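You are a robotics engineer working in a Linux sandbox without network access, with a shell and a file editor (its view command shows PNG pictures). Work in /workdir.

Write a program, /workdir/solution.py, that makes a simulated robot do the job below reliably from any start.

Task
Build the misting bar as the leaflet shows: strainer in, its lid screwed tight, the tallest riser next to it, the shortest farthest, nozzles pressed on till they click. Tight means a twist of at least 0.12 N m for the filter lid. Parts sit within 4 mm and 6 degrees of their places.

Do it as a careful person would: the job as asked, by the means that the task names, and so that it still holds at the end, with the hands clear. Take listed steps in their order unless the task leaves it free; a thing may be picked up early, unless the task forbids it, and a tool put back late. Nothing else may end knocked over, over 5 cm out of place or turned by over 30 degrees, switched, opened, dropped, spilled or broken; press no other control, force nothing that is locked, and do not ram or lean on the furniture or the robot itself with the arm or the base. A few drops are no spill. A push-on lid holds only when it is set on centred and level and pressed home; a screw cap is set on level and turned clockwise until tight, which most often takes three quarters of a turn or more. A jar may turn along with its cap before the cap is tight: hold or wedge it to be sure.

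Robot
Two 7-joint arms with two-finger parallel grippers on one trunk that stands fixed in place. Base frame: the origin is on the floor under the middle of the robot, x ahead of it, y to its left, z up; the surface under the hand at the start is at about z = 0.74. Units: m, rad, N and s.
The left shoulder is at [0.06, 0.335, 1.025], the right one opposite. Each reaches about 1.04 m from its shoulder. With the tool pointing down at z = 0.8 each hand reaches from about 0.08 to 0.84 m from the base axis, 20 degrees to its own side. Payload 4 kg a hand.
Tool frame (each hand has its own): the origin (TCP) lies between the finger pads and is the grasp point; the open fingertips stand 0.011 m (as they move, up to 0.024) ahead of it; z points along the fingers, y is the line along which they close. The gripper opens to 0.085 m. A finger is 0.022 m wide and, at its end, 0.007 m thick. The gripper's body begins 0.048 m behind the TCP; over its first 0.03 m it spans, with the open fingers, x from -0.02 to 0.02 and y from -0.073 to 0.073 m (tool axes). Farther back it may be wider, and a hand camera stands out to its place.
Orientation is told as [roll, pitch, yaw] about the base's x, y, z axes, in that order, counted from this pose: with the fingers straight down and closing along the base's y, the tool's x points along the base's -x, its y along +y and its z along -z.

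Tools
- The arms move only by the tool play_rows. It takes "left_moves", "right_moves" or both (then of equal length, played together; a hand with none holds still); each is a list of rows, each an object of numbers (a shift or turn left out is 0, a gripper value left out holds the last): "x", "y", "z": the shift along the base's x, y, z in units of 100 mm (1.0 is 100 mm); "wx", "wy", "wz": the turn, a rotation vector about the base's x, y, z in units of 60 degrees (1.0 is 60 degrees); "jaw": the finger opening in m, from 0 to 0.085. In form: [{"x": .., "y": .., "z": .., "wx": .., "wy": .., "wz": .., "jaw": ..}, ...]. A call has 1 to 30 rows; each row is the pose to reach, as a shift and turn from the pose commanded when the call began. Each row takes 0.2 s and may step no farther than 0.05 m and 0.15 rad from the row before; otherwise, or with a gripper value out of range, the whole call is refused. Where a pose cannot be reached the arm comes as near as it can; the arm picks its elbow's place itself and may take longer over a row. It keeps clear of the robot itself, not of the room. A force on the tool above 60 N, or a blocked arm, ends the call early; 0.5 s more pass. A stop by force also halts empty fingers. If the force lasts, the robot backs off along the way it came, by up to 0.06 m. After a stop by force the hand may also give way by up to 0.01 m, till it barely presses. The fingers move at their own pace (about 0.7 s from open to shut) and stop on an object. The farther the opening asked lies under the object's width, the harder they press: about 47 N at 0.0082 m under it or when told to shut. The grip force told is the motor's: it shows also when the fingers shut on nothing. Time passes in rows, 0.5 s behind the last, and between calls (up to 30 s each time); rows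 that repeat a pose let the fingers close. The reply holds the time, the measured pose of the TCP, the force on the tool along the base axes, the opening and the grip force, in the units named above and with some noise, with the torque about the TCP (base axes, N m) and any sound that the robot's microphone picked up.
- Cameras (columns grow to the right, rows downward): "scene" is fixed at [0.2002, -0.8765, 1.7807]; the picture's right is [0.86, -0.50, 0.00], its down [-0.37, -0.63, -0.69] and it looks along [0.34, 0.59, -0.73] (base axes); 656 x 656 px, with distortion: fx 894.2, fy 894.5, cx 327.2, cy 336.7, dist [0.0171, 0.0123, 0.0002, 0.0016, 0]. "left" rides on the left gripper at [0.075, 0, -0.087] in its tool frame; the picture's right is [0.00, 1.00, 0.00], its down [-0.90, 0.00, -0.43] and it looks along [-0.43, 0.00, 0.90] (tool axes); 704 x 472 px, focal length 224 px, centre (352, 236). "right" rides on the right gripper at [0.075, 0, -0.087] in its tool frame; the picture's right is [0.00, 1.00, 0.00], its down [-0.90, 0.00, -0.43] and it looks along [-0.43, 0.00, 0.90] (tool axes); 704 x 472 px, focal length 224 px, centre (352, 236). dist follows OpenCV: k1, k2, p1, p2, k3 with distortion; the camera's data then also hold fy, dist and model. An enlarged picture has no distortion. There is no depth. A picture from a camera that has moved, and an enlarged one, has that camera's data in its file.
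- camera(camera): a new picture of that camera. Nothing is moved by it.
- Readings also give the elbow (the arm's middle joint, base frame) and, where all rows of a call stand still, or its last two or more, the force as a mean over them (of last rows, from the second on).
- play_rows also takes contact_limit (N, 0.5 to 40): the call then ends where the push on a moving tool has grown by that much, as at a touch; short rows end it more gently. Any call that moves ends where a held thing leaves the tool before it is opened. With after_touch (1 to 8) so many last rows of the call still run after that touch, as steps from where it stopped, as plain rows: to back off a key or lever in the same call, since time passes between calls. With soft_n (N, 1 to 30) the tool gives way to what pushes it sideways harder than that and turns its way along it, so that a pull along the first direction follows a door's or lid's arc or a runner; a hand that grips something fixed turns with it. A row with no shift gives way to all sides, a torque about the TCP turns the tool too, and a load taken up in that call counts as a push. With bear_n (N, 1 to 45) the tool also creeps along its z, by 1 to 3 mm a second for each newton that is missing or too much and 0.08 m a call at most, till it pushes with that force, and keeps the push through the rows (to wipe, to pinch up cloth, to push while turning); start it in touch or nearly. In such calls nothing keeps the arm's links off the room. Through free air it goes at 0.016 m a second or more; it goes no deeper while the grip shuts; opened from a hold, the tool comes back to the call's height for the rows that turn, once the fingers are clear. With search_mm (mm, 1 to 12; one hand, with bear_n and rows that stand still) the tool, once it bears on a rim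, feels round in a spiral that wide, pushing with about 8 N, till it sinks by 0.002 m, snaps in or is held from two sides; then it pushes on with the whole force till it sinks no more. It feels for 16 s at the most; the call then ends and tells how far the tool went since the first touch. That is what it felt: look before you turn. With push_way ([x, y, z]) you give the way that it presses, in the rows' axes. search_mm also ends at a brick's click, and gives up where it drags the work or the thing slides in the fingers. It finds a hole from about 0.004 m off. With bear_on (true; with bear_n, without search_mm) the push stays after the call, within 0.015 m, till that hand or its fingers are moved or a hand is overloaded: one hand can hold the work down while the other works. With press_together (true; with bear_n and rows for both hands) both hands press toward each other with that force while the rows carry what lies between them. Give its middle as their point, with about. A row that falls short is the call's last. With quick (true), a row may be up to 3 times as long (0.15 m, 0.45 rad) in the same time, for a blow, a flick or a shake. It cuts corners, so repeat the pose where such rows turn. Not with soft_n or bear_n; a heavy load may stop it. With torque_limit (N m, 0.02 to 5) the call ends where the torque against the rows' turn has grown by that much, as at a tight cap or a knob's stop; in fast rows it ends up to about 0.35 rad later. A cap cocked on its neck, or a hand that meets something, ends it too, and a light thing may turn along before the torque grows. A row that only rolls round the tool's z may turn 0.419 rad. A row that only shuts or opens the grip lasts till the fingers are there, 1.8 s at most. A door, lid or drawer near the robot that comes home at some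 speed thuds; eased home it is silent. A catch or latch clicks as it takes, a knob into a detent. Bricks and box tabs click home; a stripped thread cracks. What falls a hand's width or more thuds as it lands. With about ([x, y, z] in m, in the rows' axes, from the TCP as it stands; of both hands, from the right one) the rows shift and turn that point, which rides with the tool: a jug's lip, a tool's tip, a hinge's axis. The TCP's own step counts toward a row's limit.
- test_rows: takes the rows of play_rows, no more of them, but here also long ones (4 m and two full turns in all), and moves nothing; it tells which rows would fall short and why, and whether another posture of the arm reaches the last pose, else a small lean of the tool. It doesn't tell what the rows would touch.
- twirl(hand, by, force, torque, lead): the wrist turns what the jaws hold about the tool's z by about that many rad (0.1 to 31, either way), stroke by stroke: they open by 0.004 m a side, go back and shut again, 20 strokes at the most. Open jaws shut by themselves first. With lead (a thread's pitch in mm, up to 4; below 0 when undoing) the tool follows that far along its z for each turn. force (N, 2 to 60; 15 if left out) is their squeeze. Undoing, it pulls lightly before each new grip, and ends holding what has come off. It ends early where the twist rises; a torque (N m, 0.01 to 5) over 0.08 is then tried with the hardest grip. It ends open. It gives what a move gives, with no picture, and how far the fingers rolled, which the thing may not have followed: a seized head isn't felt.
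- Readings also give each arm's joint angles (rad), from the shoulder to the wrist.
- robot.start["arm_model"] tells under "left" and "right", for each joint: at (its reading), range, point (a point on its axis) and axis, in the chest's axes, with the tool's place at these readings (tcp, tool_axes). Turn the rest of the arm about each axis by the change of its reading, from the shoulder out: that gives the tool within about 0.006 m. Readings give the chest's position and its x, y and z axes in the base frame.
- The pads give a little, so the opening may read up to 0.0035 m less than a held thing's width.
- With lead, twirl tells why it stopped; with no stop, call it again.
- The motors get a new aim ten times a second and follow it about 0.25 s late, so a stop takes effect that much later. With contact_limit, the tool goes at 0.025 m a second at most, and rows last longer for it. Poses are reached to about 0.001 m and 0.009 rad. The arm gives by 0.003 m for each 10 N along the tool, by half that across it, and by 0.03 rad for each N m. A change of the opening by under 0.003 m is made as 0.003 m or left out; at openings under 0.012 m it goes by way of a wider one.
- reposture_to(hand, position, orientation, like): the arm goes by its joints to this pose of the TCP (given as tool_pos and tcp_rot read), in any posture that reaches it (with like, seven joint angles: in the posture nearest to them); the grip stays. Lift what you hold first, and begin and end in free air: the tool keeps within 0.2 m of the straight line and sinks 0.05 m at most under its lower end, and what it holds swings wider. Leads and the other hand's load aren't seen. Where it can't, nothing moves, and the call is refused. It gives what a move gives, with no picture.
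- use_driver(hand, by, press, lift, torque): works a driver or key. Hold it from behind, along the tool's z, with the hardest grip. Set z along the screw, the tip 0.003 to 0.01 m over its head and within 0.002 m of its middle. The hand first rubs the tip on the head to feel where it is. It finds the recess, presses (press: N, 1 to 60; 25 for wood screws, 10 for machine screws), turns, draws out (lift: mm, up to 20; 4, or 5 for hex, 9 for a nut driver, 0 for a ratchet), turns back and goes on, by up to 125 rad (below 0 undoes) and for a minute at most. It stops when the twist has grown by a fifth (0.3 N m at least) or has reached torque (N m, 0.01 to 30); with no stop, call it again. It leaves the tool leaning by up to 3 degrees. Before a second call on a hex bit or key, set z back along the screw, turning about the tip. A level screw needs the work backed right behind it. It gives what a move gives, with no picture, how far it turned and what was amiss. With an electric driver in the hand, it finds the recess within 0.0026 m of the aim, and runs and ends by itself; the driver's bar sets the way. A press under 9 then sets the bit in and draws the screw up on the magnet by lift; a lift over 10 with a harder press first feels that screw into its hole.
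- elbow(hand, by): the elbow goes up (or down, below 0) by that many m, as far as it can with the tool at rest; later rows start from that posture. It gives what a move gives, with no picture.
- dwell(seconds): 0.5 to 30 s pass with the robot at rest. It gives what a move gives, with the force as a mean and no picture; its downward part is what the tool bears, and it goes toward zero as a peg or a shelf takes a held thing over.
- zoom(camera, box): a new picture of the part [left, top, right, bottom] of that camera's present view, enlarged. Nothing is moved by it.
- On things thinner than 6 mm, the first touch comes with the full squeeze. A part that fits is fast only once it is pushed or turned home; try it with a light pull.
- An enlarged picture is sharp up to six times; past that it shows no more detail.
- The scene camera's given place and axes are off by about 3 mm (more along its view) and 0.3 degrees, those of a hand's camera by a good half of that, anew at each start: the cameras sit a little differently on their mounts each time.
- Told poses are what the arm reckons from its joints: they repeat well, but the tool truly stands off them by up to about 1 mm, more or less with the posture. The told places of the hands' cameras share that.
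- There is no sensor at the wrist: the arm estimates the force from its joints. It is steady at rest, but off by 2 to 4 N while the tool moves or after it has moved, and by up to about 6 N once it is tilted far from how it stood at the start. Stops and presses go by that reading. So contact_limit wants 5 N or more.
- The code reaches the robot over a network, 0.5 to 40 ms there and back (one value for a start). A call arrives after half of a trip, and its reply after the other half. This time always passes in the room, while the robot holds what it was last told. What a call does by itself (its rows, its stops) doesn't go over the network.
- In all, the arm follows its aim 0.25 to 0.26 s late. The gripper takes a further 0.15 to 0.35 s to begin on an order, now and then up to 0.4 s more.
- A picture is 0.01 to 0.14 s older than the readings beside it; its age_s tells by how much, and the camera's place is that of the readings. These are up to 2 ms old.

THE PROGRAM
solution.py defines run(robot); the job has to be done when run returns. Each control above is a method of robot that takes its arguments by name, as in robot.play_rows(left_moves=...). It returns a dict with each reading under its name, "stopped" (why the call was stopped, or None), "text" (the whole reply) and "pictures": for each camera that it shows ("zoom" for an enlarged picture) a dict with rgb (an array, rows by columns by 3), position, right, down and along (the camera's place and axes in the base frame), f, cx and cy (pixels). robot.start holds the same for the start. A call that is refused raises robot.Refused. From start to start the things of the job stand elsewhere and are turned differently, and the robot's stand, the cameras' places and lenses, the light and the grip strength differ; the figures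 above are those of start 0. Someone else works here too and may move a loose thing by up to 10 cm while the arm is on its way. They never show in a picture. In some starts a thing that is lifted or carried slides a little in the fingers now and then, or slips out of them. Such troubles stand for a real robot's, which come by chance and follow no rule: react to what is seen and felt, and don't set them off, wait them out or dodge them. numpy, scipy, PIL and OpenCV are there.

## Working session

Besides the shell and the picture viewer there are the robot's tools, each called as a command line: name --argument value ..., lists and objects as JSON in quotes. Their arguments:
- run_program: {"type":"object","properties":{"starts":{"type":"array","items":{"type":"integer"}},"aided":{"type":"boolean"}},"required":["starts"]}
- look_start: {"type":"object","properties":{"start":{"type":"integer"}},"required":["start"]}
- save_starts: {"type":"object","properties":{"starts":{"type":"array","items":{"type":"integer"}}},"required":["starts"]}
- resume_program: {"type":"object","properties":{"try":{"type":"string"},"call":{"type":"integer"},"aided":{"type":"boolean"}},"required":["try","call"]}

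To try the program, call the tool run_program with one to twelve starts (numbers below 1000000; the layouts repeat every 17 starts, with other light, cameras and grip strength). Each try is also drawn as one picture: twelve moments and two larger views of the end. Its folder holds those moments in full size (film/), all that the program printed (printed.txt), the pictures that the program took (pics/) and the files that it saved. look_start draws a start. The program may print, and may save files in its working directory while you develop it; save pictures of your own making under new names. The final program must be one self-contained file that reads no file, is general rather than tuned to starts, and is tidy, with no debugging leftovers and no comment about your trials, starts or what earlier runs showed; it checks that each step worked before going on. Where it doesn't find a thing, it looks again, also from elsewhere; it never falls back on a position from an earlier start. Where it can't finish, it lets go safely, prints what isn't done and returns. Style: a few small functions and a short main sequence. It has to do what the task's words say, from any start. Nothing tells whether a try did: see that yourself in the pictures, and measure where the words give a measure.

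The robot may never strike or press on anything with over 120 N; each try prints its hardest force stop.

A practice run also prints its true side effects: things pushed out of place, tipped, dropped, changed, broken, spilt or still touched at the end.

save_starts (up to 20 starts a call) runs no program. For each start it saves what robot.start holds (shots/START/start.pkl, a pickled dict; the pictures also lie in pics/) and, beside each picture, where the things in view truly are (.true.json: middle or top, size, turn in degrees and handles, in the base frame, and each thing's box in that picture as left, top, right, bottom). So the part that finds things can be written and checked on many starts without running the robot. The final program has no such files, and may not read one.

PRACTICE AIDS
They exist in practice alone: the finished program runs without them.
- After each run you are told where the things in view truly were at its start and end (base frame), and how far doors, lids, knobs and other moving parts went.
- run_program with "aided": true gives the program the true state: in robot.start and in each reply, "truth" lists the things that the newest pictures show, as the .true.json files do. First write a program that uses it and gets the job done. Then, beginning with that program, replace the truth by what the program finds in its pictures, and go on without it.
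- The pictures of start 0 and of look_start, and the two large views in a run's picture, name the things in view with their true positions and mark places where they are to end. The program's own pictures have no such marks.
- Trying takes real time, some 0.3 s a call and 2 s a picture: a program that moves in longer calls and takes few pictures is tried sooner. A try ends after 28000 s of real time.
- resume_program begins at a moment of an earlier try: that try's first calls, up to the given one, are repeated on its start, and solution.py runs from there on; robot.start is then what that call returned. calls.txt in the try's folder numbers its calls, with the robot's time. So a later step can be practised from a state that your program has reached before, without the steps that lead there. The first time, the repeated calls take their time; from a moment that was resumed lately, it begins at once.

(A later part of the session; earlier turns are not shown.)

View /tmp/sheet0.png

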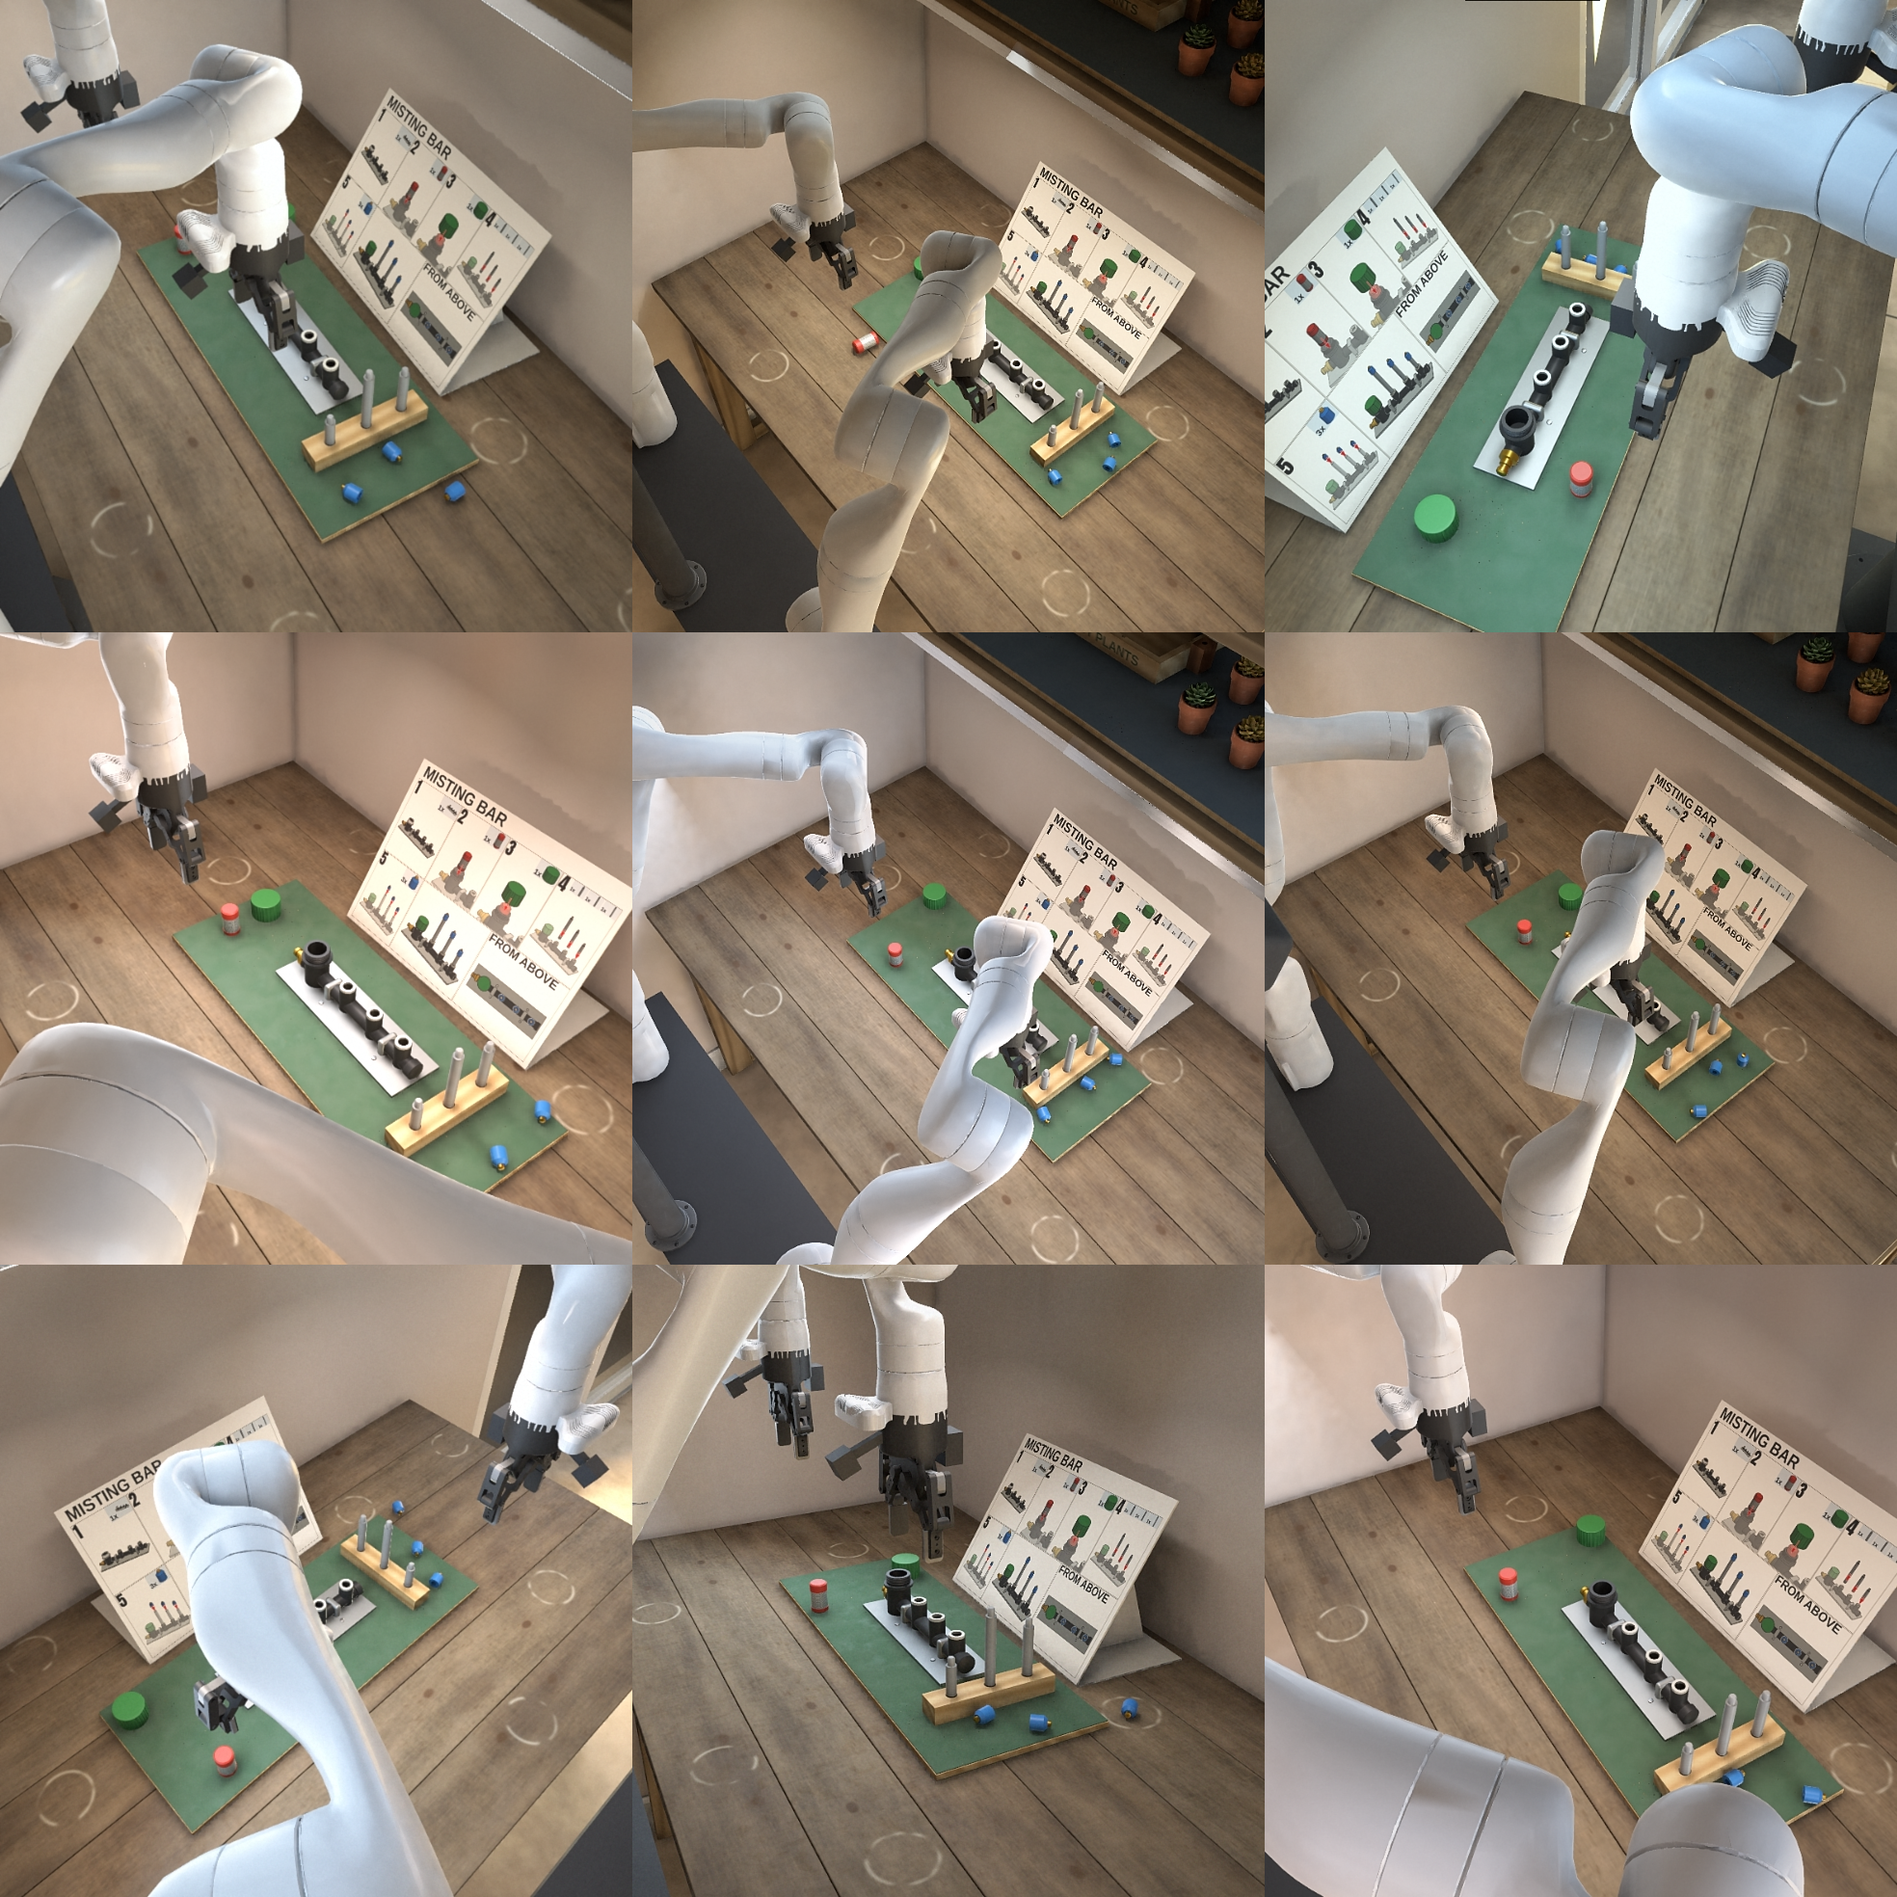

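View /tmp/sheet1.png

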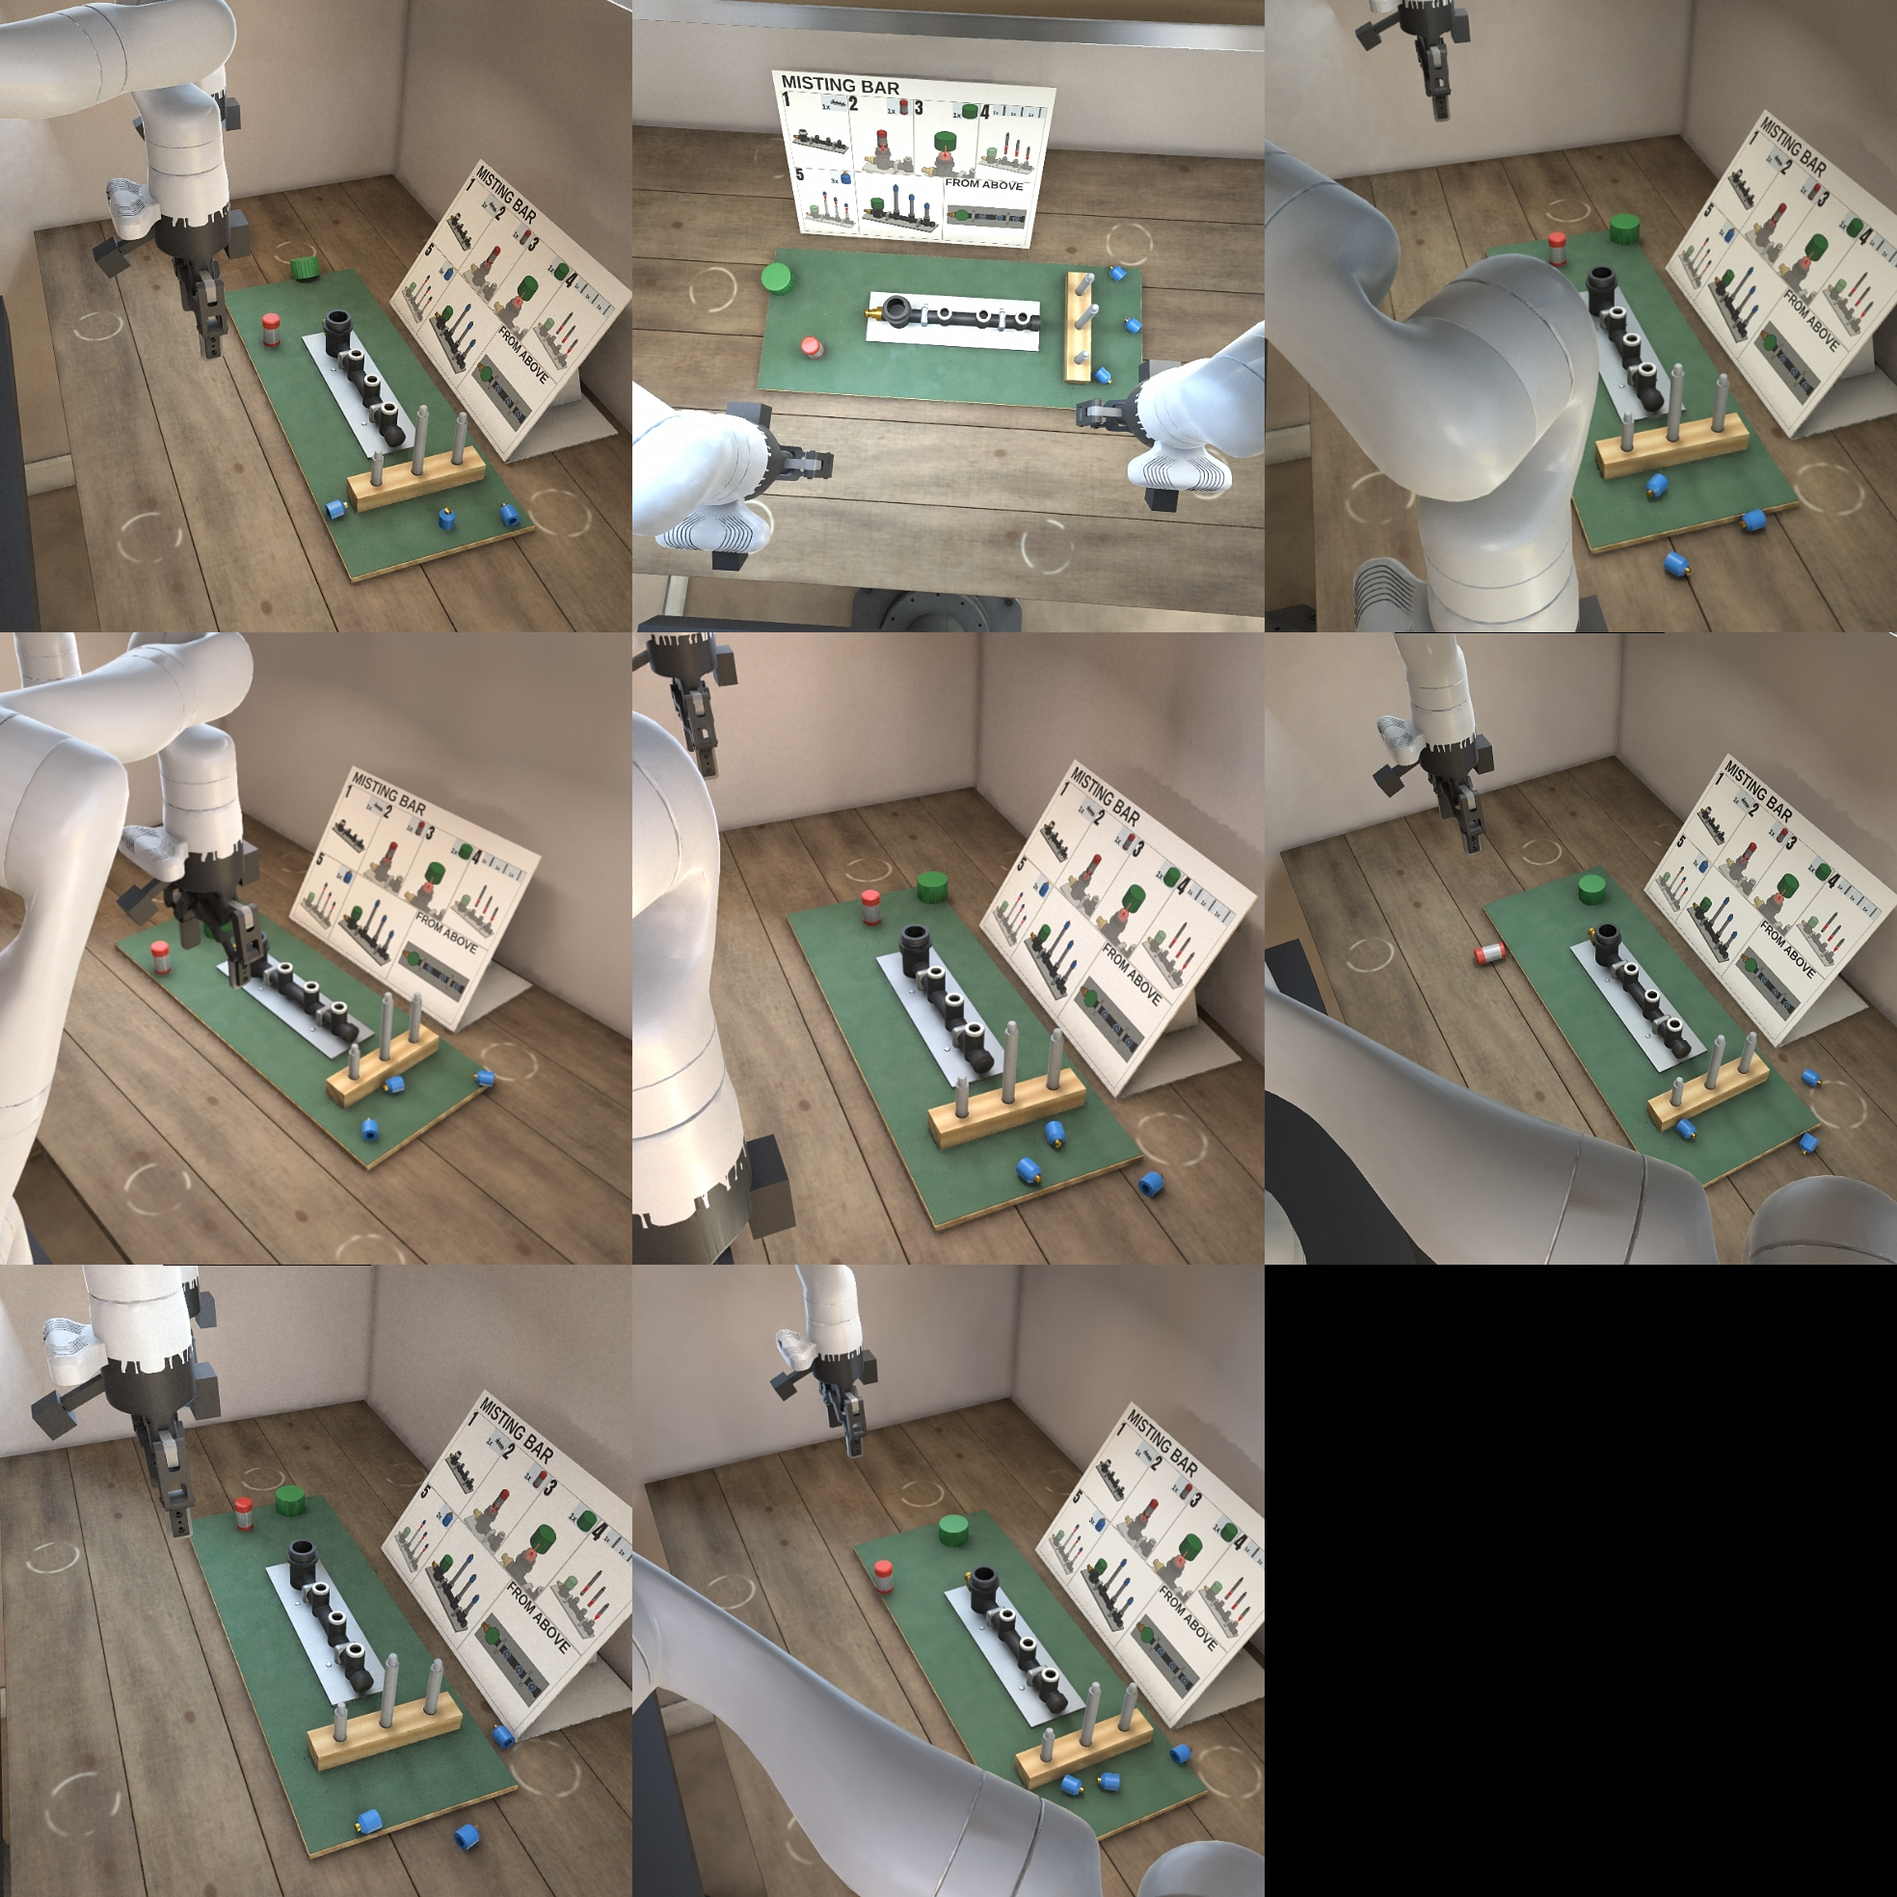

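```bash
cd /workdir; python3 -c "
import json,glob,pickle
for s in range(17):
    d={}
    for c in ['scene','left','right']:
        for t in json.load(open(f'shots/{s}/pics/000_{c}.true.json'))['things']:
            d[(t['name'],tuple(t['centre']))]=t
    st=pickle.load(open(f'shots/{s}/start.pkl','rb'))
    print('==',s, st['left_tool_pos'], st['right_tool_pos'], st['pictures']['scene']['position'], st['chest position'])
    for k in sorted(d):
        t=d[k]
        print('  ',t['name'][:14],t['centre'],t['size'] if s<2 or 'riser' in t['name'] else '',t['yaw'],t['tilt'],t['foot_top_z'])
"
```

```text
== 0 [0.441, 0.1292, 1.055] [0.4968, -0.2206, 1.0303] [ 0.2002 -0.8765  1.7807] [0.0001, 0.0, 1.0245]
   filter lid [0.748, 0.211, 0.769] [0.051, 0.051, 0.034] -97.0 0 [0.752, 0.786]
   green potting  [0.62, -0.052, 0.76] [0.66, 0.26, 0.04] -90.0 0 [0.74, 0.78]
   medium riser [0.69, -0.267, 0.812] [0.015, 0.015, 0.112] -90.0 0 [0.756, 0.868]
   mist manifold [0.63, -0.05, 0.789] [0.303, 0.09, 0.075] -90.0 0 [0.752, 0.827]
   mist nozzle [0.559, -0.342, 0.762] [0.021, 0.021, 0.028] 116.0 90 [0.752, 0.773]
   mist nozzle [0.645, -0.319, 0.762] [0.021, 0.021, 0.028] -79.0 90 [0.752, 0.773]
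   mist nozzle [0.685, -0.408, 0.75] [0.021, 0.021, 0.028] -82.0 90 [0.736, 0.765]
   short riser [0.57, -0.267, 0.797] [0.015, 0.015, 0.082] -90.0 0 [0.756, 0.838]
   strainer [0.568, 0.234, 0.778] [0.029, 0.029, 0.052] -95.0 0 [0.752, 0.804]
   tall riser [0.63, -0.267, 0.827] [0.015, 0.015, 0.142] -90.0 0 [0.756, 0.898]
== 1 [0.4235, 0.1787, 1.0719] [0.4251, -0.1755, 1.065] [-0.0821 -0.7694  2.1851] [0.0001, 0.0001, 1.0246]
   filter lid [0.728, 0.301, 0.769] [0.051, 0.051, 0.034] 52.0 0 [0.752, 0.786]
   green potting  [0.67, -0.002, 0.76] [0.66, 0.26, 0.04] -90.0 0 [0.74, 0.78]
   medium riser [0.74, -0.217, 0.812] [0.015, 0.015, 0.112] -90.0 0 [0.756, 0.868]
   mist manifold [0.68, 0.0, 0.789] [0.303, 0.09, 0.075] -90.0 0 [0.752, 0.827]
   mist nozzle [0.584, -0.264, 0.762] [0.021, 0.021, 0.028] 47.0 90 [0.752, 0.773]
   mist nozzle [0.686, -0.312, 0.762] [0.021, 0.021, 0.028] 17.0 90 [0.752, 0.773]
   mist nozzle [0.728, -0.279, 0.762] [0.021, 0.021, 0.028] 50.0 90 [0.752, 0.773]
   short riser [0.62, -0.217, 0.797] [0.015, 0.015, 0.082] -90.0 0 [0.756, 0.838]
   strainer [0.503, 0.223, 0.755] [0.029, 0.029, 0.052] -95.0 90 [0.738, 0.771]
   tall riser [0.68, -0.217, 0.827] [0.015, 0.015, 0.142] -90.0 0 [0.756, 0.898]
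== 2 [0.496, 0.222, 1.0529] [0.4469, -0.1092, 1.1048] [0.4438 0.5713 1.6033] [0.0001, -0.0001, 1.025]
   filter lid [0.73, 0.333, 0.769]  -90.0 0 [0.752, 0.786]
   green potting  [0.67, 0.098, 0.76]  -90.0 0 [0.74, 0.78]
   medium riser [0.74, -0.117, 0.812] [0.015, 0.015, 0.112] -90.0 0 [0.756, 0.868]
   mist manifold [0.68, 0.099, 0.789]  -90.0 0 [0.752, 0.827]
   mist nozzle [0.658, -0.154, 0.762]  -103.0 90 [0.752, 0.773]
   mist nozzle [0.712, -0.157, 0.762]  -5.0 90 [0.752, 0.773]
   mist nozzle [0.766, -0.165, 0.762]  120.0 90 [0.752, 0.773]
   short riser [0.62, -0.117, 0.797] [0.015, 0.015, 0.082] -90.0 0 [0.756, 0.838]
   strainer [0.579, 0.22, 0.778]  -58.0 0 [0.752, 0.804]
   tall riser [0.68, -0.117, 0.827] [0.015, 0.015, 0.142] -90.0 0 [0.756, 0.898]
== 3 [0.5099, 0.189, 1.0199] [0.4062, -0.6534, 1.0165] [ 0.1713 -0.6207  1.6893] [0.0001, 0.0001, 1.0245]
   filter lid [0.703, 0.28, 0.769]  150.0 0 [0.752, 0.786]
   green potting  [0.67, -0.002, 0.76]  -90.0 0 [0.74, 0.78]
   medium riser [0.74, -0.217, 0.812] [0.015, 0.015, 0.112] -90.0 0 [0.756, 0.868]
   mist manifold [0.68, 0.0, 0.789]  -90.0 0 [0.752, 0.827]
   mist nozzle [0.596, -0.369, 0.751]  -116.0 88 [0.736, 0.765]
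   mist nozzle [0.686, -0.312, 0.762]  -36.0 90 [0.75, 0.775]
   mist nozzle [0.784, -0.295, 0.763]  121.0 86 [0.748, 0.777]
   short riser [0.62, -0.217, 0.797] [0.015, 0.015, 0.082] -90.0 0 [0.756, 0.838]
   strainer [0.629, 0.275, 0.778]  41.0 0 [0.752, 0.804]
   tall riser [0.68, -0.217, 0.827] [0.015, 0.015, 0.142] -90.0 0 [0.756, 0.898]
== 4 [0.5085, 0.1916, 1.0396] [0.498, -0.2194, 1.0034] [-0.0207 -0.7218  2.2249] [0.0, 0.0001, 1.0249]
   filter lid [0.759, 0.294, 0.769]  -165.0 0 [0.752, 0.786]
   green potting  [0.67, -0.002, 0.76]  -90.0 0 [0.74, 0.78]
   medium riser [0.74, -0.217, 0.812] [0.015, 0.015, 0.112] -90.0 0 [0.756, 0.868]
   mist manifold [0.68, 0.0, 0.789]  -90.0 0 [0.752, 0.827]
   mist nozzle [0.586, -0.258, 0.762]  -110.0 90 [0.752, 0.773]
   mist nozzle [0.699, -0.262, 0.762]  -70.0 90 [0.752, 0.773]
   mist nozzle [0.776, -0.252, 0.762]  130.0 90 [0.752, 0.773]
   short riser [0.62, -0.217, 0.797] [0.015, 0.015, 0.082] -90.0 0 [0.756, 0.838]
   strainer [0.588, 0.21, 0.778]  -116.0 0 [0.752, 0.804]
   tall riser [0.68, -0.217, 0.827] [0.015, 0.015, 0.142] -90.0 0 [0.756, 0.898]
== 5 [0.4634, 0.2839, 1.0287] [0.4502, -0.0928, 1.0715] [-0.0869 -0.6566  2.1704] [-0.0001, 0.0, 1.0248]
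   filter lid [0.706, 0.332, 0.769]  46.0 0 [0.752, 0.786]
   green potting  [0.62, 0.098, 0.76]  -90.0 0 [0.74, 0.78]
   medium riser [0.69, -0.117, 0.812] [0.015, 0.015, 0.112] -90.0 0 [0.756, 0.868]
   mist manifold [0.63, 0.099, 0.789]  -90.0 0 [0.752, 0.827]
   mist nozzle [0.558, -0.216, 0.762]  141.0 90 [0.752, 0.773]
   mist nozzle [0.651, -0.171, 0.762]  29.0 90 [0.752, 0.773]
   mist nozzle [0.7, -0.192, 0.766]  -90.0 0 [0.752, 0.78]
   short riser [0.57, -0.117, 0.797] [0.015, 0.015, 0.082] -90.0 0 [0.756, 0.838]
   strainer [0.564, 0.309, 0.778]  -112.0 0 [0.752, 0.804]
   tall riser [0.63, -0.117, 0.827] [0.015, 0.015, 0.142] -90.0 0 [0.756, 0.898]
== 6 [0.5055, 0.1991, 1.0356] [0.4898, -0.2372, 1.0677] [0.2154 0.3772 1.6547] [0.0001, 0.0001, 1.0248]
   filter lid [0.755, 0.289, 0.769]  32.0 0 [0.752, 0.786]
   green potting  [0.67, -0.002, 0.76]  -90.0 0 [0.74, 0.78]
   medium riser [0.74, -0.217, 0.812] [0.015, 0.015, 0.112] -90.0 0 [0.756, 0.868]
   mist manifold [0.68, 0.0, 0.789]  -90.0 0 [0.752, 0.827]
   mist nozzle [0.6, -0.279, 0.762]  -75.0 90 [0.752, 0.773]
   mist nozzle [0.673, -0.305, 0.762]  127.0 90 [0.752, 0.773]
   mist nozzle [0.782, -0.373, 0.75]  -122.0 90 [0.738, 0.763]
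   short riser [0.62, -0.217, 0.797] [0.015, 0.015, 0.082] -90.0 0 [0.756, 0.838]
   strainer [0.581, 0.232, 0.778]  -122.0 0 [0.752, 0.804]
   tall riser [0.68, -0.217, 0.827] [0.015, 0.015, 0.142] -90.0 0 [0.756, 0.898]
== 7 [0.4933, 0.2277, 1.0404] [0.4925, -0.2298, 1.0428] [ 0.1161 -1.058   1.4023] [0.0001, -0.0002, 1.025]
   filter lid [0.707, 0.287, 0.769]  -26.0 0 [0.752, 0.786]
   green potting  [0.62, 0.048, 0.76]  -90.0 0 [0.74, 0.78]
   medium riser [0.69, -0.167, 0.812] [0.015, 0.015, 0.112] -90.0 0 [0.756, 0.868]
   mist manifold [0.63, 0.05, 0.789]  -90.0 0 [0.752, 0.827]
   mist nozzle [0.595, -0.209, 0.762]  -163.0 90 [0.752, 0.773]
   mist nozzle [0.655, -0.259, 0.762]  -35.0 90 [0.752, 0.773]
   mist nozzle [0.791, -0.272, 0.75]  -46.0 90 [0.738, 0.763]
   short riser [0.57, -0.167, 0.797] [0.015, 0.015, 0.082] -90.0 0 [0.756, 0.838]
   strainer [0.516, 0.221, 0.778]  121.0 0 [0.752, 0.804]
   tall riser [0.63, -0.167, 0.827] [0.015, 0.015, 0.142] -90.0 0 [0.756, 0.898]
== 8 [0.5017, 0.209, 1.0087] [0.315, -0.5673, 1.0591] [ 0.2058 -0.6586  1.6708] [0.0001, -0.0001, 1.0249]
   filter lid [0.772, 0.283, 0.769]  -99.0 0 [0.752, 0.786]
   green potting  [0.67, -0.002, 0.76]  -90.0 0 [0.74, 0.78]
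   medium riser [0.74, -0.217, 0.812] [0.015, 0.015, 0.112] -90.0 0 [0.756, 0.868]
   mist manifold [0.68, 0.0, 0.789]  -90.0 0 [0.752, 0.827]
   mist nozzle [0.657, -0.312, 0.762]  12.0 90 [0.752, 0.773]
   mist nozzle [0.68, -0.25, 0.762]  4.0 90 [0.752, 0.773]
   mist nozzle [0.753, -0.323, 0.762]  -34.0 90 [0.752, 0.773]
   short riser [0.62, -0.217, 0.797] [0.015, 0.015, 0.082] -90.0 0 [0.756, 0.838]
   strainer [0.578, 0.222, 0.778]  63.0 0 [0.752, 0.804]
   tall riser [0.68, -0.217, 0.827] [0.015, 0.015, 0.142] -90.0 0 [0.756, 0.898]
== 9 [0.5047, 0.2021, 1.0433] [0.4029, -0.2219, 1.1005] [ 0.2752 -0.9504  1.6443] [-0.0001, -0.0, 1.0249]
   filter lid [0.705, 0.337, 0.767]  166.0 28 [0.737, 0.796]
   green potting  [0.67, -0.002, 0.76]  -90.0 0 [0.74, 0.78]
   medium riser [0.74, -0.217, 0.812] [0.015, 0.015, 0.112] -90.0 0 [0.756, 0.868]
   mist manifold [0.68, 0.0, 0.789]  -90.0 0 [0.752, 0.827]
   mist nozzle [0.56, -0.229, 0.763]  105.0 86 [0.748, 0.777]
   mist nozzle [0.69, -0.292, 0.766]  -90.0 0 [0.752, 0.78]
   mist nozzle [0.771, -0.309, 0.763]  -11.0 88 [0.749, 0.776]
   short riser [0.62, -0.217, 0.797] [0.015, 0.015, 0.082] -90.0 0 [0.756, 0.838]
   strainer [0.585, 0.156, 0.778]  -29.0 0 [0.752, 0.804]
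   tall riser [0.68, -0.217, 0.827] [0.015, 0.015, 0.142] -90.0 0 [0.756, 0.898]
== 10 [0.4211, 0.1853, 1.0972] [0.4947, -0.2244, 1.0506] [ 0.422  -0.0104  1.784 ] [-0.0001, -0.0, 1.025]
   filter lid [0.733, 0.31, 0.769]  149.0 0 [0.752, 0.786]
   green potting  [0.67, -0.002, 0.76]  -90.0 0 [0.74, 0.78]
   medium riser [0.74, -0.217, 0.812] [0.015, 0.015, 0.112] -90.0 0 [0.756, 0.868]
   mist manifold [0.68, 0.0, 0.789]  -90.0 0 [0.752, 0.827]
   mist nozzle [0.596, -0.263, 0.762]  -131.0 90 [0.752, 0.773]
   mist nozzle [0.692, -0.31, 0.762]  51.0 90 [0.752, 0.773]
   mist nozzle [0.786, -0.284, 0.762]  50.0 90 [0.752, 0.773]
   short riser [0.62, -0.217, 0.797] [0.015, 0.015, 0.082] -90.0 0 [0.756, 0.838]
   strainer [0.613, 0.233, 0.778]  -109.0 0 [0.752, 0.804]
   tall riser [0.68, -0.217, 0.827] [0.015, 0.015, 0.142] -90.0 0 [0.756, 0.898]
== 11 [0.481, 0.2532, 1.0573] [0.4017, -0.6573, 1.0094] [ 0.3746 -0.9134  1.5399] [0.0001, -0.0001, 1.0248]
   filter lid [0.782, 0.293, 0.769]  -69.0 0 [0.752, 0.786]
   medium riser [0.74, -0.217, 0.812] [0.015, 0.015, 0.112] -90.0 0 [0.756, 0.868]
   mist manifold [0.68, 0.0, 0.789]  -90.0 0 [0.752, 0.827]
   mist nozzle [0.629, -0.379, 0.751]  -144.0 90 [0.736, 0.765]
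   mist nozzle [0.637, -0.274, 0.762]  -51.0 90 [0.75, 0.775]
   mist nozzle [0.732, -0.343, 0.75]  -83.0 90 [0.738, 0.763]
   short riser [0.62, -0.217, 0.797] [0.015, 0.015, 0.082] -90.0 0 [0.756, 0.838]
   strainer [0.65, 0.249, 0.778]  -175.0 0 [0.752, 0.804]
   tall riser [0.68, -0.217, 0.827] [0.015, 0.015, 0.142] -90.0 0 [0.756, 0.898]
== 12 [0.436, 0.1469, 1.1097] [0.4043, -0.2191, 1.092] [ 0.0096 -0.8571  1.6352] [-0.0001, -0.0, 1.0246]
   filter lid [0.702, 0.237, 0.769]  -172.0 0 [0.752, 0.786]
   medium riser [0.74, -0.217, 0.812] [0.015, 0.015, 0.112] -90.0 0 [0.756, 0.868]
   mist manifold [0.68, 0.0, 0.789]  -90.0 0 [0.752, 0.827]
   mist nozzle [0.583, -0.291, 0.762]  47.0 90 [0.752, 0.773]
   mist nozzle [0.662, -0.253, 0.762]  161.0 90 [0.752, 0.773]
   mist nozzle [0.773, -0.326, 0.762]  123.0 90 [0.752, 0.773]
   short riser [0.62, -0.217, 0.797] [0.015, 0.015, 0.082] -90.0 0 [0.756, 0.838]
   strainer [0.563, 0.203, 0.778]  -28.0 0 [0.752, 0.804]
   tall riser [0.68, -0.217, 0.827] [0.015, 0.015, 0.142] -90.0 0 [0.756, 0.898]
== 13 [0.4338, 0.1513, 1.109] [0.3146, -0.5665, 1.0637] [ 0.3355 -0.8729  1.5167] [-0.0002, 0.0002, 1.0246]
   filter lid [0.783, 0.287, 0.769]  -124.0 0 [0.752, 0.786]
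   medium riser [0.74, -0.217, 0.812] [0.015, 0.015, 0.112] -90.0 0 [0.756, 0.868]
   mist manifold [0.68, 0.0, 0.789]  -90.0 0 [0.752, 0.827]
   mist nozzle [0.663, -0.314, 0.762]  -73.0 90 [0.752, 0.773]
   mist nozzle [0.714, -0.277, 0.762]  -105.0 90 [0.752, 0.773]
   mist nozzle [0.788, -0.368, 0.75]  -70.0 90 [0.736, 0.765]
   short riser [0.62, -0.217, 0.797] [0.015, 0.015, 0.082] -90.0 0 [0.756, 0.838]
   strainer [0.664, 0.252, 0.778]  -169.0 0 [0.752, 0.804]
   tall riser [0.68, -0.217, 0.827] [0.015, 0.015, 0.142] -90.0 0 [0.756, 0.898]
== 14 [0.4168, 0.1941, 1.0815] [0.3236, -0.5578, 1.0632] [ 0.1882 -0.5942  1.69  ] [0.0, -0.0001, 1.0248]
   filter lid [0.687, 0.302, 0.769]  -23.0 0 [0.752, 0.786]
   green potting  [0.62, 0.048, 0.76]  -90.0 0 [0.74, 0.78]
   medium riser [0.69, -0.167, 0.812] [0.015, 0.015, 0.112] -90.0 0 [0.756, 0.868]
   mist manifold [0.63, 0.05, 0.789]  -90.0 0 [0.752, 0.827]
   mist nozzle [0.567, -0.207, 0.762]  -23.0 90 [0.752, 0.773]
   mist nozzle [0.71, -0.299, 0.751]  100.0 125 [0.732, 0.77]
   mist nozzle [0.79, -0.217, 0.751]  -153.0 87 [0.736, 0.765]
   short riser [0.57, -0.167, 0.797] [0.015, 0.015, 0.082] -90.0 0 [0.756, 0.838]
   strainer [0.454, 0.253, 0.754]  -97.0 90 [0.734, 0.775]
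   tall riser [0.63, -0.167, 0.827] [0.015, 0.015, 0.142] -90.0 0 [0.756, 0.898]
== 15 [0.5062, 0.1974, 1.0312] [0.4238, -0.1801, 1.0942] [ 0.3637 -0.7416  1.4523] [0.0002, 0.0, 1.0246]
   filter lid [0.678, 0.25, 0.769]  28.0 0 [0.752, 0.786]
   green potting  [0.62, -0.052, 0.76]  -90.0 0 [0.74, 0.78]
   medium riser [0.69, -0.267, 0.812] [0.015, 0.015, 0.112] -90.0 0 [0.756, 0.868]
   mist manifold [0.63, -0.05, 0.789]  -90.0 0 [0.752, 0.827]
   mist nozzle [0.56, -0.373, 0.762]  -174.0 90 [0.752, 0.773]
   mist nozzle [0.665, -0.417, 0.75]  -74.0 90 [0.738, 0.763]
   mist nozzle [0.771, -0.311, 0.75]  3.0 90 [0.738, 0.763]
   short riser [0.57, -0.267, 0.797] [0.015, 0.015, 0.082] -90.0 0 [0.756, 0.838]
   strainer [0.587, 0.225, 0.778]  -173.0 0 [0.752, 0.804]
   tall riser [0.63, -0.267, 0.827] [0.015, 0.015, 0.142] -90.0 0 [0.756, 0.898]
== 16 [0.5353, 0.2868, 1.0036] [0.4015, -0.6578, 1.0156] [ 0.2456 -0.7341  1.6671] [0.0001, 0.0, 1.0248]
   filter lid [0.71, 0.273, 0.769]  -62.0 0 [0.752, 0.786]
   green potting  [0.67, -0.002, 0.76]  -90.0 0 [0.74, 0.78]
   medium riser [0.74, -0.217, 0.812] [0.015, 0.015, 0.112] -90.0 0 [0.756, 0.868]
   mist manifold [0.68, -0.001, 0.789]  -90.0 0 [0.752, 0.827]
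   mist nozzle [0.638, -0.261, 0.762]  -53.0 90 [0.752, 0.773]
   mist nozzle [0.682, -0.272, 0.762]  146.0 90 [0.752, 0.773]
   mist nozzle [0.798, -0.275, 0.762]  3.0 90 [0.752, 0.773]
   short riser [0.62, -0.217, 0.797] [0.015, 0.015, 0.082] -90.0 0 [0.756, 0.838]
   strainer [0.552, 0.201, 0.778]  -139.0 0 [0.752, 0.804]
   tall riser [0.68, -0.217, 0.827] [0.015, 0.015, 0.142] -90.0 0 [0.756, 0.898]
```

```bash
cd /workdir; cat > solution.py <<'EOF'
import numpy as np
from PIL import Image
def run(robot):
    boxes={'leaf':[140,60,450,270],'leafA':[215,90,365,190],'leafB':[300,90,440,190],'leafC':[160,165,330,260],'man':[230,280,440,380],'rack':[430,260,550,410],'ls':[120,260,230,380]}
    for k,b in boxes.items():
        r=robot.zoom(camera='scene',box=b)
        p=r['pictures']['zoom']
        print(k,{a:(v if a!='rgb' else v.shape) for a,v in p.items()})
        print(r.keys(), r['text'])
        Image.fromarray(p['rgb']).save(f'z_{k}.png')
    print([m for m in dir(robot) if not m.startswith('_')])
    print(robot.start.get('truth'))
EOF
```

```text
(no output)
```

run_program --starts '[10]' --aided true

```text
start 10: the program ran to its end; ended at 2 s after 7 calls; force stops 0; side effects: none; picture: runs/002_start10/film.png
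truly, at the start (base frame, m): strainer middle [0.613, 0.233, 0.778], turned -109.0 degrees; tall riser middle [0.68, -0.217, 0.827], turned -90.0 degrees; medium riser middle [0.74, -0.217, 0.812], turned -90.0 degrees; short riser middle [0.62, -0.217, 0.797], turned -90.0 degrees; filter lid middle [0.733, 0.31, 0.769], turned 149.0 degrees; mist nozzle middle [0.596, -0.263, 0.762], turned -131.0 degrees; mist nozzle middle [0.692, -0.31, 0.762], turned 51.0 degrees; mist nozzle middle [0.786, -0.284, 0.762], turned 50.0 degrees; mist manifold middle [0.68, 0.0, 0.789], turned -90.0 degrees; green potting board middle [0.67, -0.002, 0.76], turned -90.0 degrees
truly, at the end (base frame, m): strainer middle [0.613, 0.233, 0.778], turned -109.0 degrees; tall riser middle [0.68, -0.217, 0.827], turned -90.0 degrees; medium riser middle [0.74, -0.217, 0.812], turned -90.0 degrees; short riser middle [0.62, -0.217, 0.797], turned -90.0 degrees; filter lid middle [0.733, 0.31, 0.769], turned 149.0 degrees; mist nozzle middle [0.596, -0.263, 0.762], turned -131.0 degrees; mist nozzle middle [0.692, -0.31, 0.762], turned 51.0 degrees; mist nozzle middle [0.786, -0.284, 0.762], turned 50.0 degrees; mist manifold middle [0.68, 0.0, 0.789], turned -90.0 degrees; green potting board middle [0.67, -0.002, 0.76], turned -90.0 degrees
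2, 'cx': 303.9, 'cy': 348.8, 'age_s': 0.076, 'rgb': (656, 656, 3)}
dict_keys(['stopped', 'text', '3.13 times; it has an f, cx and cy of its own', 'truth', 'pictures']) 3.13 times; it has an f, cx and cy of its own
rack {'position': array([ 0.422 , -0.0104,  1.784 ]), 'right': array([ 0.066 , -0.9978,  0.    ]), 'down': array([-0.9684, -0.0641, -0.2411]), 'along': array([ 0.2406,  0.0159, -0.9705]), 'f': 2754.3, 'cx': -383.0, 'cy': 335.3, 'age_s': 0.109, 'rgb': (656, 656, 3)}
dict_keys(['stopped', 'text', '4.38 times; it has an f, cx and cy of its own', 'truth', 'pictures']) 4.38 times; it has an f, cx and cy of its own
ls {'position': array([ 0.422 , -0.0104,  1.784 ]), 'right': array([ 0.066 , -0.9978,  0.    ]), 'down': array([-0.9684, -0.0641, -0.2411]), 'along': array([ 0.2406,  0.0159, -0.9705]), 'f': 3439.1, 'cx': 1160.3, 'cy': 419.1, 'age_s': 0.084, 'rgb': (656, 656, 3)}
dict_keys(['stopped', 'text', '5.47 times; it has an f, cx and cy of its own', 'truth', 'pictures']) 5.47 times; it has an f, cx and cy of its own
['Refused', 'start']
[{'name': 'strainer', 'centre': [0.613, 0.233, 0.778], 'size': [0.029, 0.029, 0.052], 'yaw': -109.0, 'tilt': 0, 'foot_top_z': [0.752, 0.804]}, {'name': 'tall riser', 'centre': [0.68, -0.217, 0.827], 'size': [0.015, 0.015, 0.142], 'yaw': -90.0, 'tilt': 0, 'foot_top_z': [0.756, 0.898]}, {'name': 'medium riser', 'centre': [0.74, -0.217, 0.812], 'size': [0.015, 0.015, 0.112], 'yaw': -90.0, 'tilt': 0, 'foot_top_z': [0.756, 0.868]}, {'name': 'short riser', 'centre': [0.62, -0.217, 0.797], 'size': [0.015, 0.015, 0.082], 'yaw': -90.0, 'tilt': 0, 'foot_top_z': [0.756, 0.838]}, {'name': 'filter lid', 'centre': [0.733, 0.31, 0.769], 'size': [0.051, 0.051, 0.034], 'yaw': 149.0, 'tilt': 0, 'foot_top_z': [0.752, 0.786]}, {'name': 'mist nozzle', 'centre':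 [0.596, -0.263, 0.762], 'size': [0.021, 0.021, 0.028], 'yaw': -131.0, 'tilt': 90, 'foot_top_z': [0.752, 0.773]}, {'name': 'mist nozzle', 'centre': [0.692, -0.31, 0.762], 'size': [0.021, 0.021, 0.028], 'yaw': 51.0, 'tilt': 90, 'foot_top_z': [0.752, 0.773]}, {'name': 'mist nozzle', 'centre': [0.786, -0.284, 0.762], 'size': [0.021, 0.021, 0.028], 'yaw': 50.0, 'tilt': 90, 'foot_top_z': [0.752, 0.773]}, {'name': 'mist manifold', 'centre': [0.68, 0.0, 0.789], 'size': [0.303, 0.09, 0.075], 'yaw': -90.0, 'tilt': 0, 'foot_top_z': [0.752, 0.827]}, {'name': 'green potting board', 'centre': [0.67, -0.002, 0.76], 'size': [0.66, 0.26, 0.04], 'yaw': -90.0, 'tilt': 0, 'foot_top_z': [0.74, 0.78]}]
```

```bash
cd /workdir; ls -R runs/002_start10 | head -40; python3 -c "
from PIL import Image
W=Image.new('RGB',(656*3,656*2))
for i,k in enumerate(['leafA','leafB','leafC','man','rack','ls']):
    import glob
    f=glob.glob(f'runs/002_start10/**/z_{k}.png',recursive=True)[0]
    W.paste(Image.open(f),((i%3)*656,(i//3)*656))
W.save('/tmp/a.png')"
```

```text
runs/002_start10:
calls.txt
film
film.png
pics
printed.txt
solution.py
z_leaf.png
z_leafA.png
z_leafB.png
z_leafC.png
z_ls.png
z_man.png
z_rack.png

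runs/002_start10/film:
00_0s.png
01_0s.png
02_0s.png
03_0s.png
04_0s.png
05_0s.png
06_2s.png
07_2s.png
08_2s.png
09_2s.png
10_2s.png
11_2s.png

runs/002_start10/pics:
000_left.json
000_left.png
000_right.json
000_right.png
000_scene.json
000_scene.png
001_zoom.json
001_zoom.png
002_zoom.json
002_zoom.png
```

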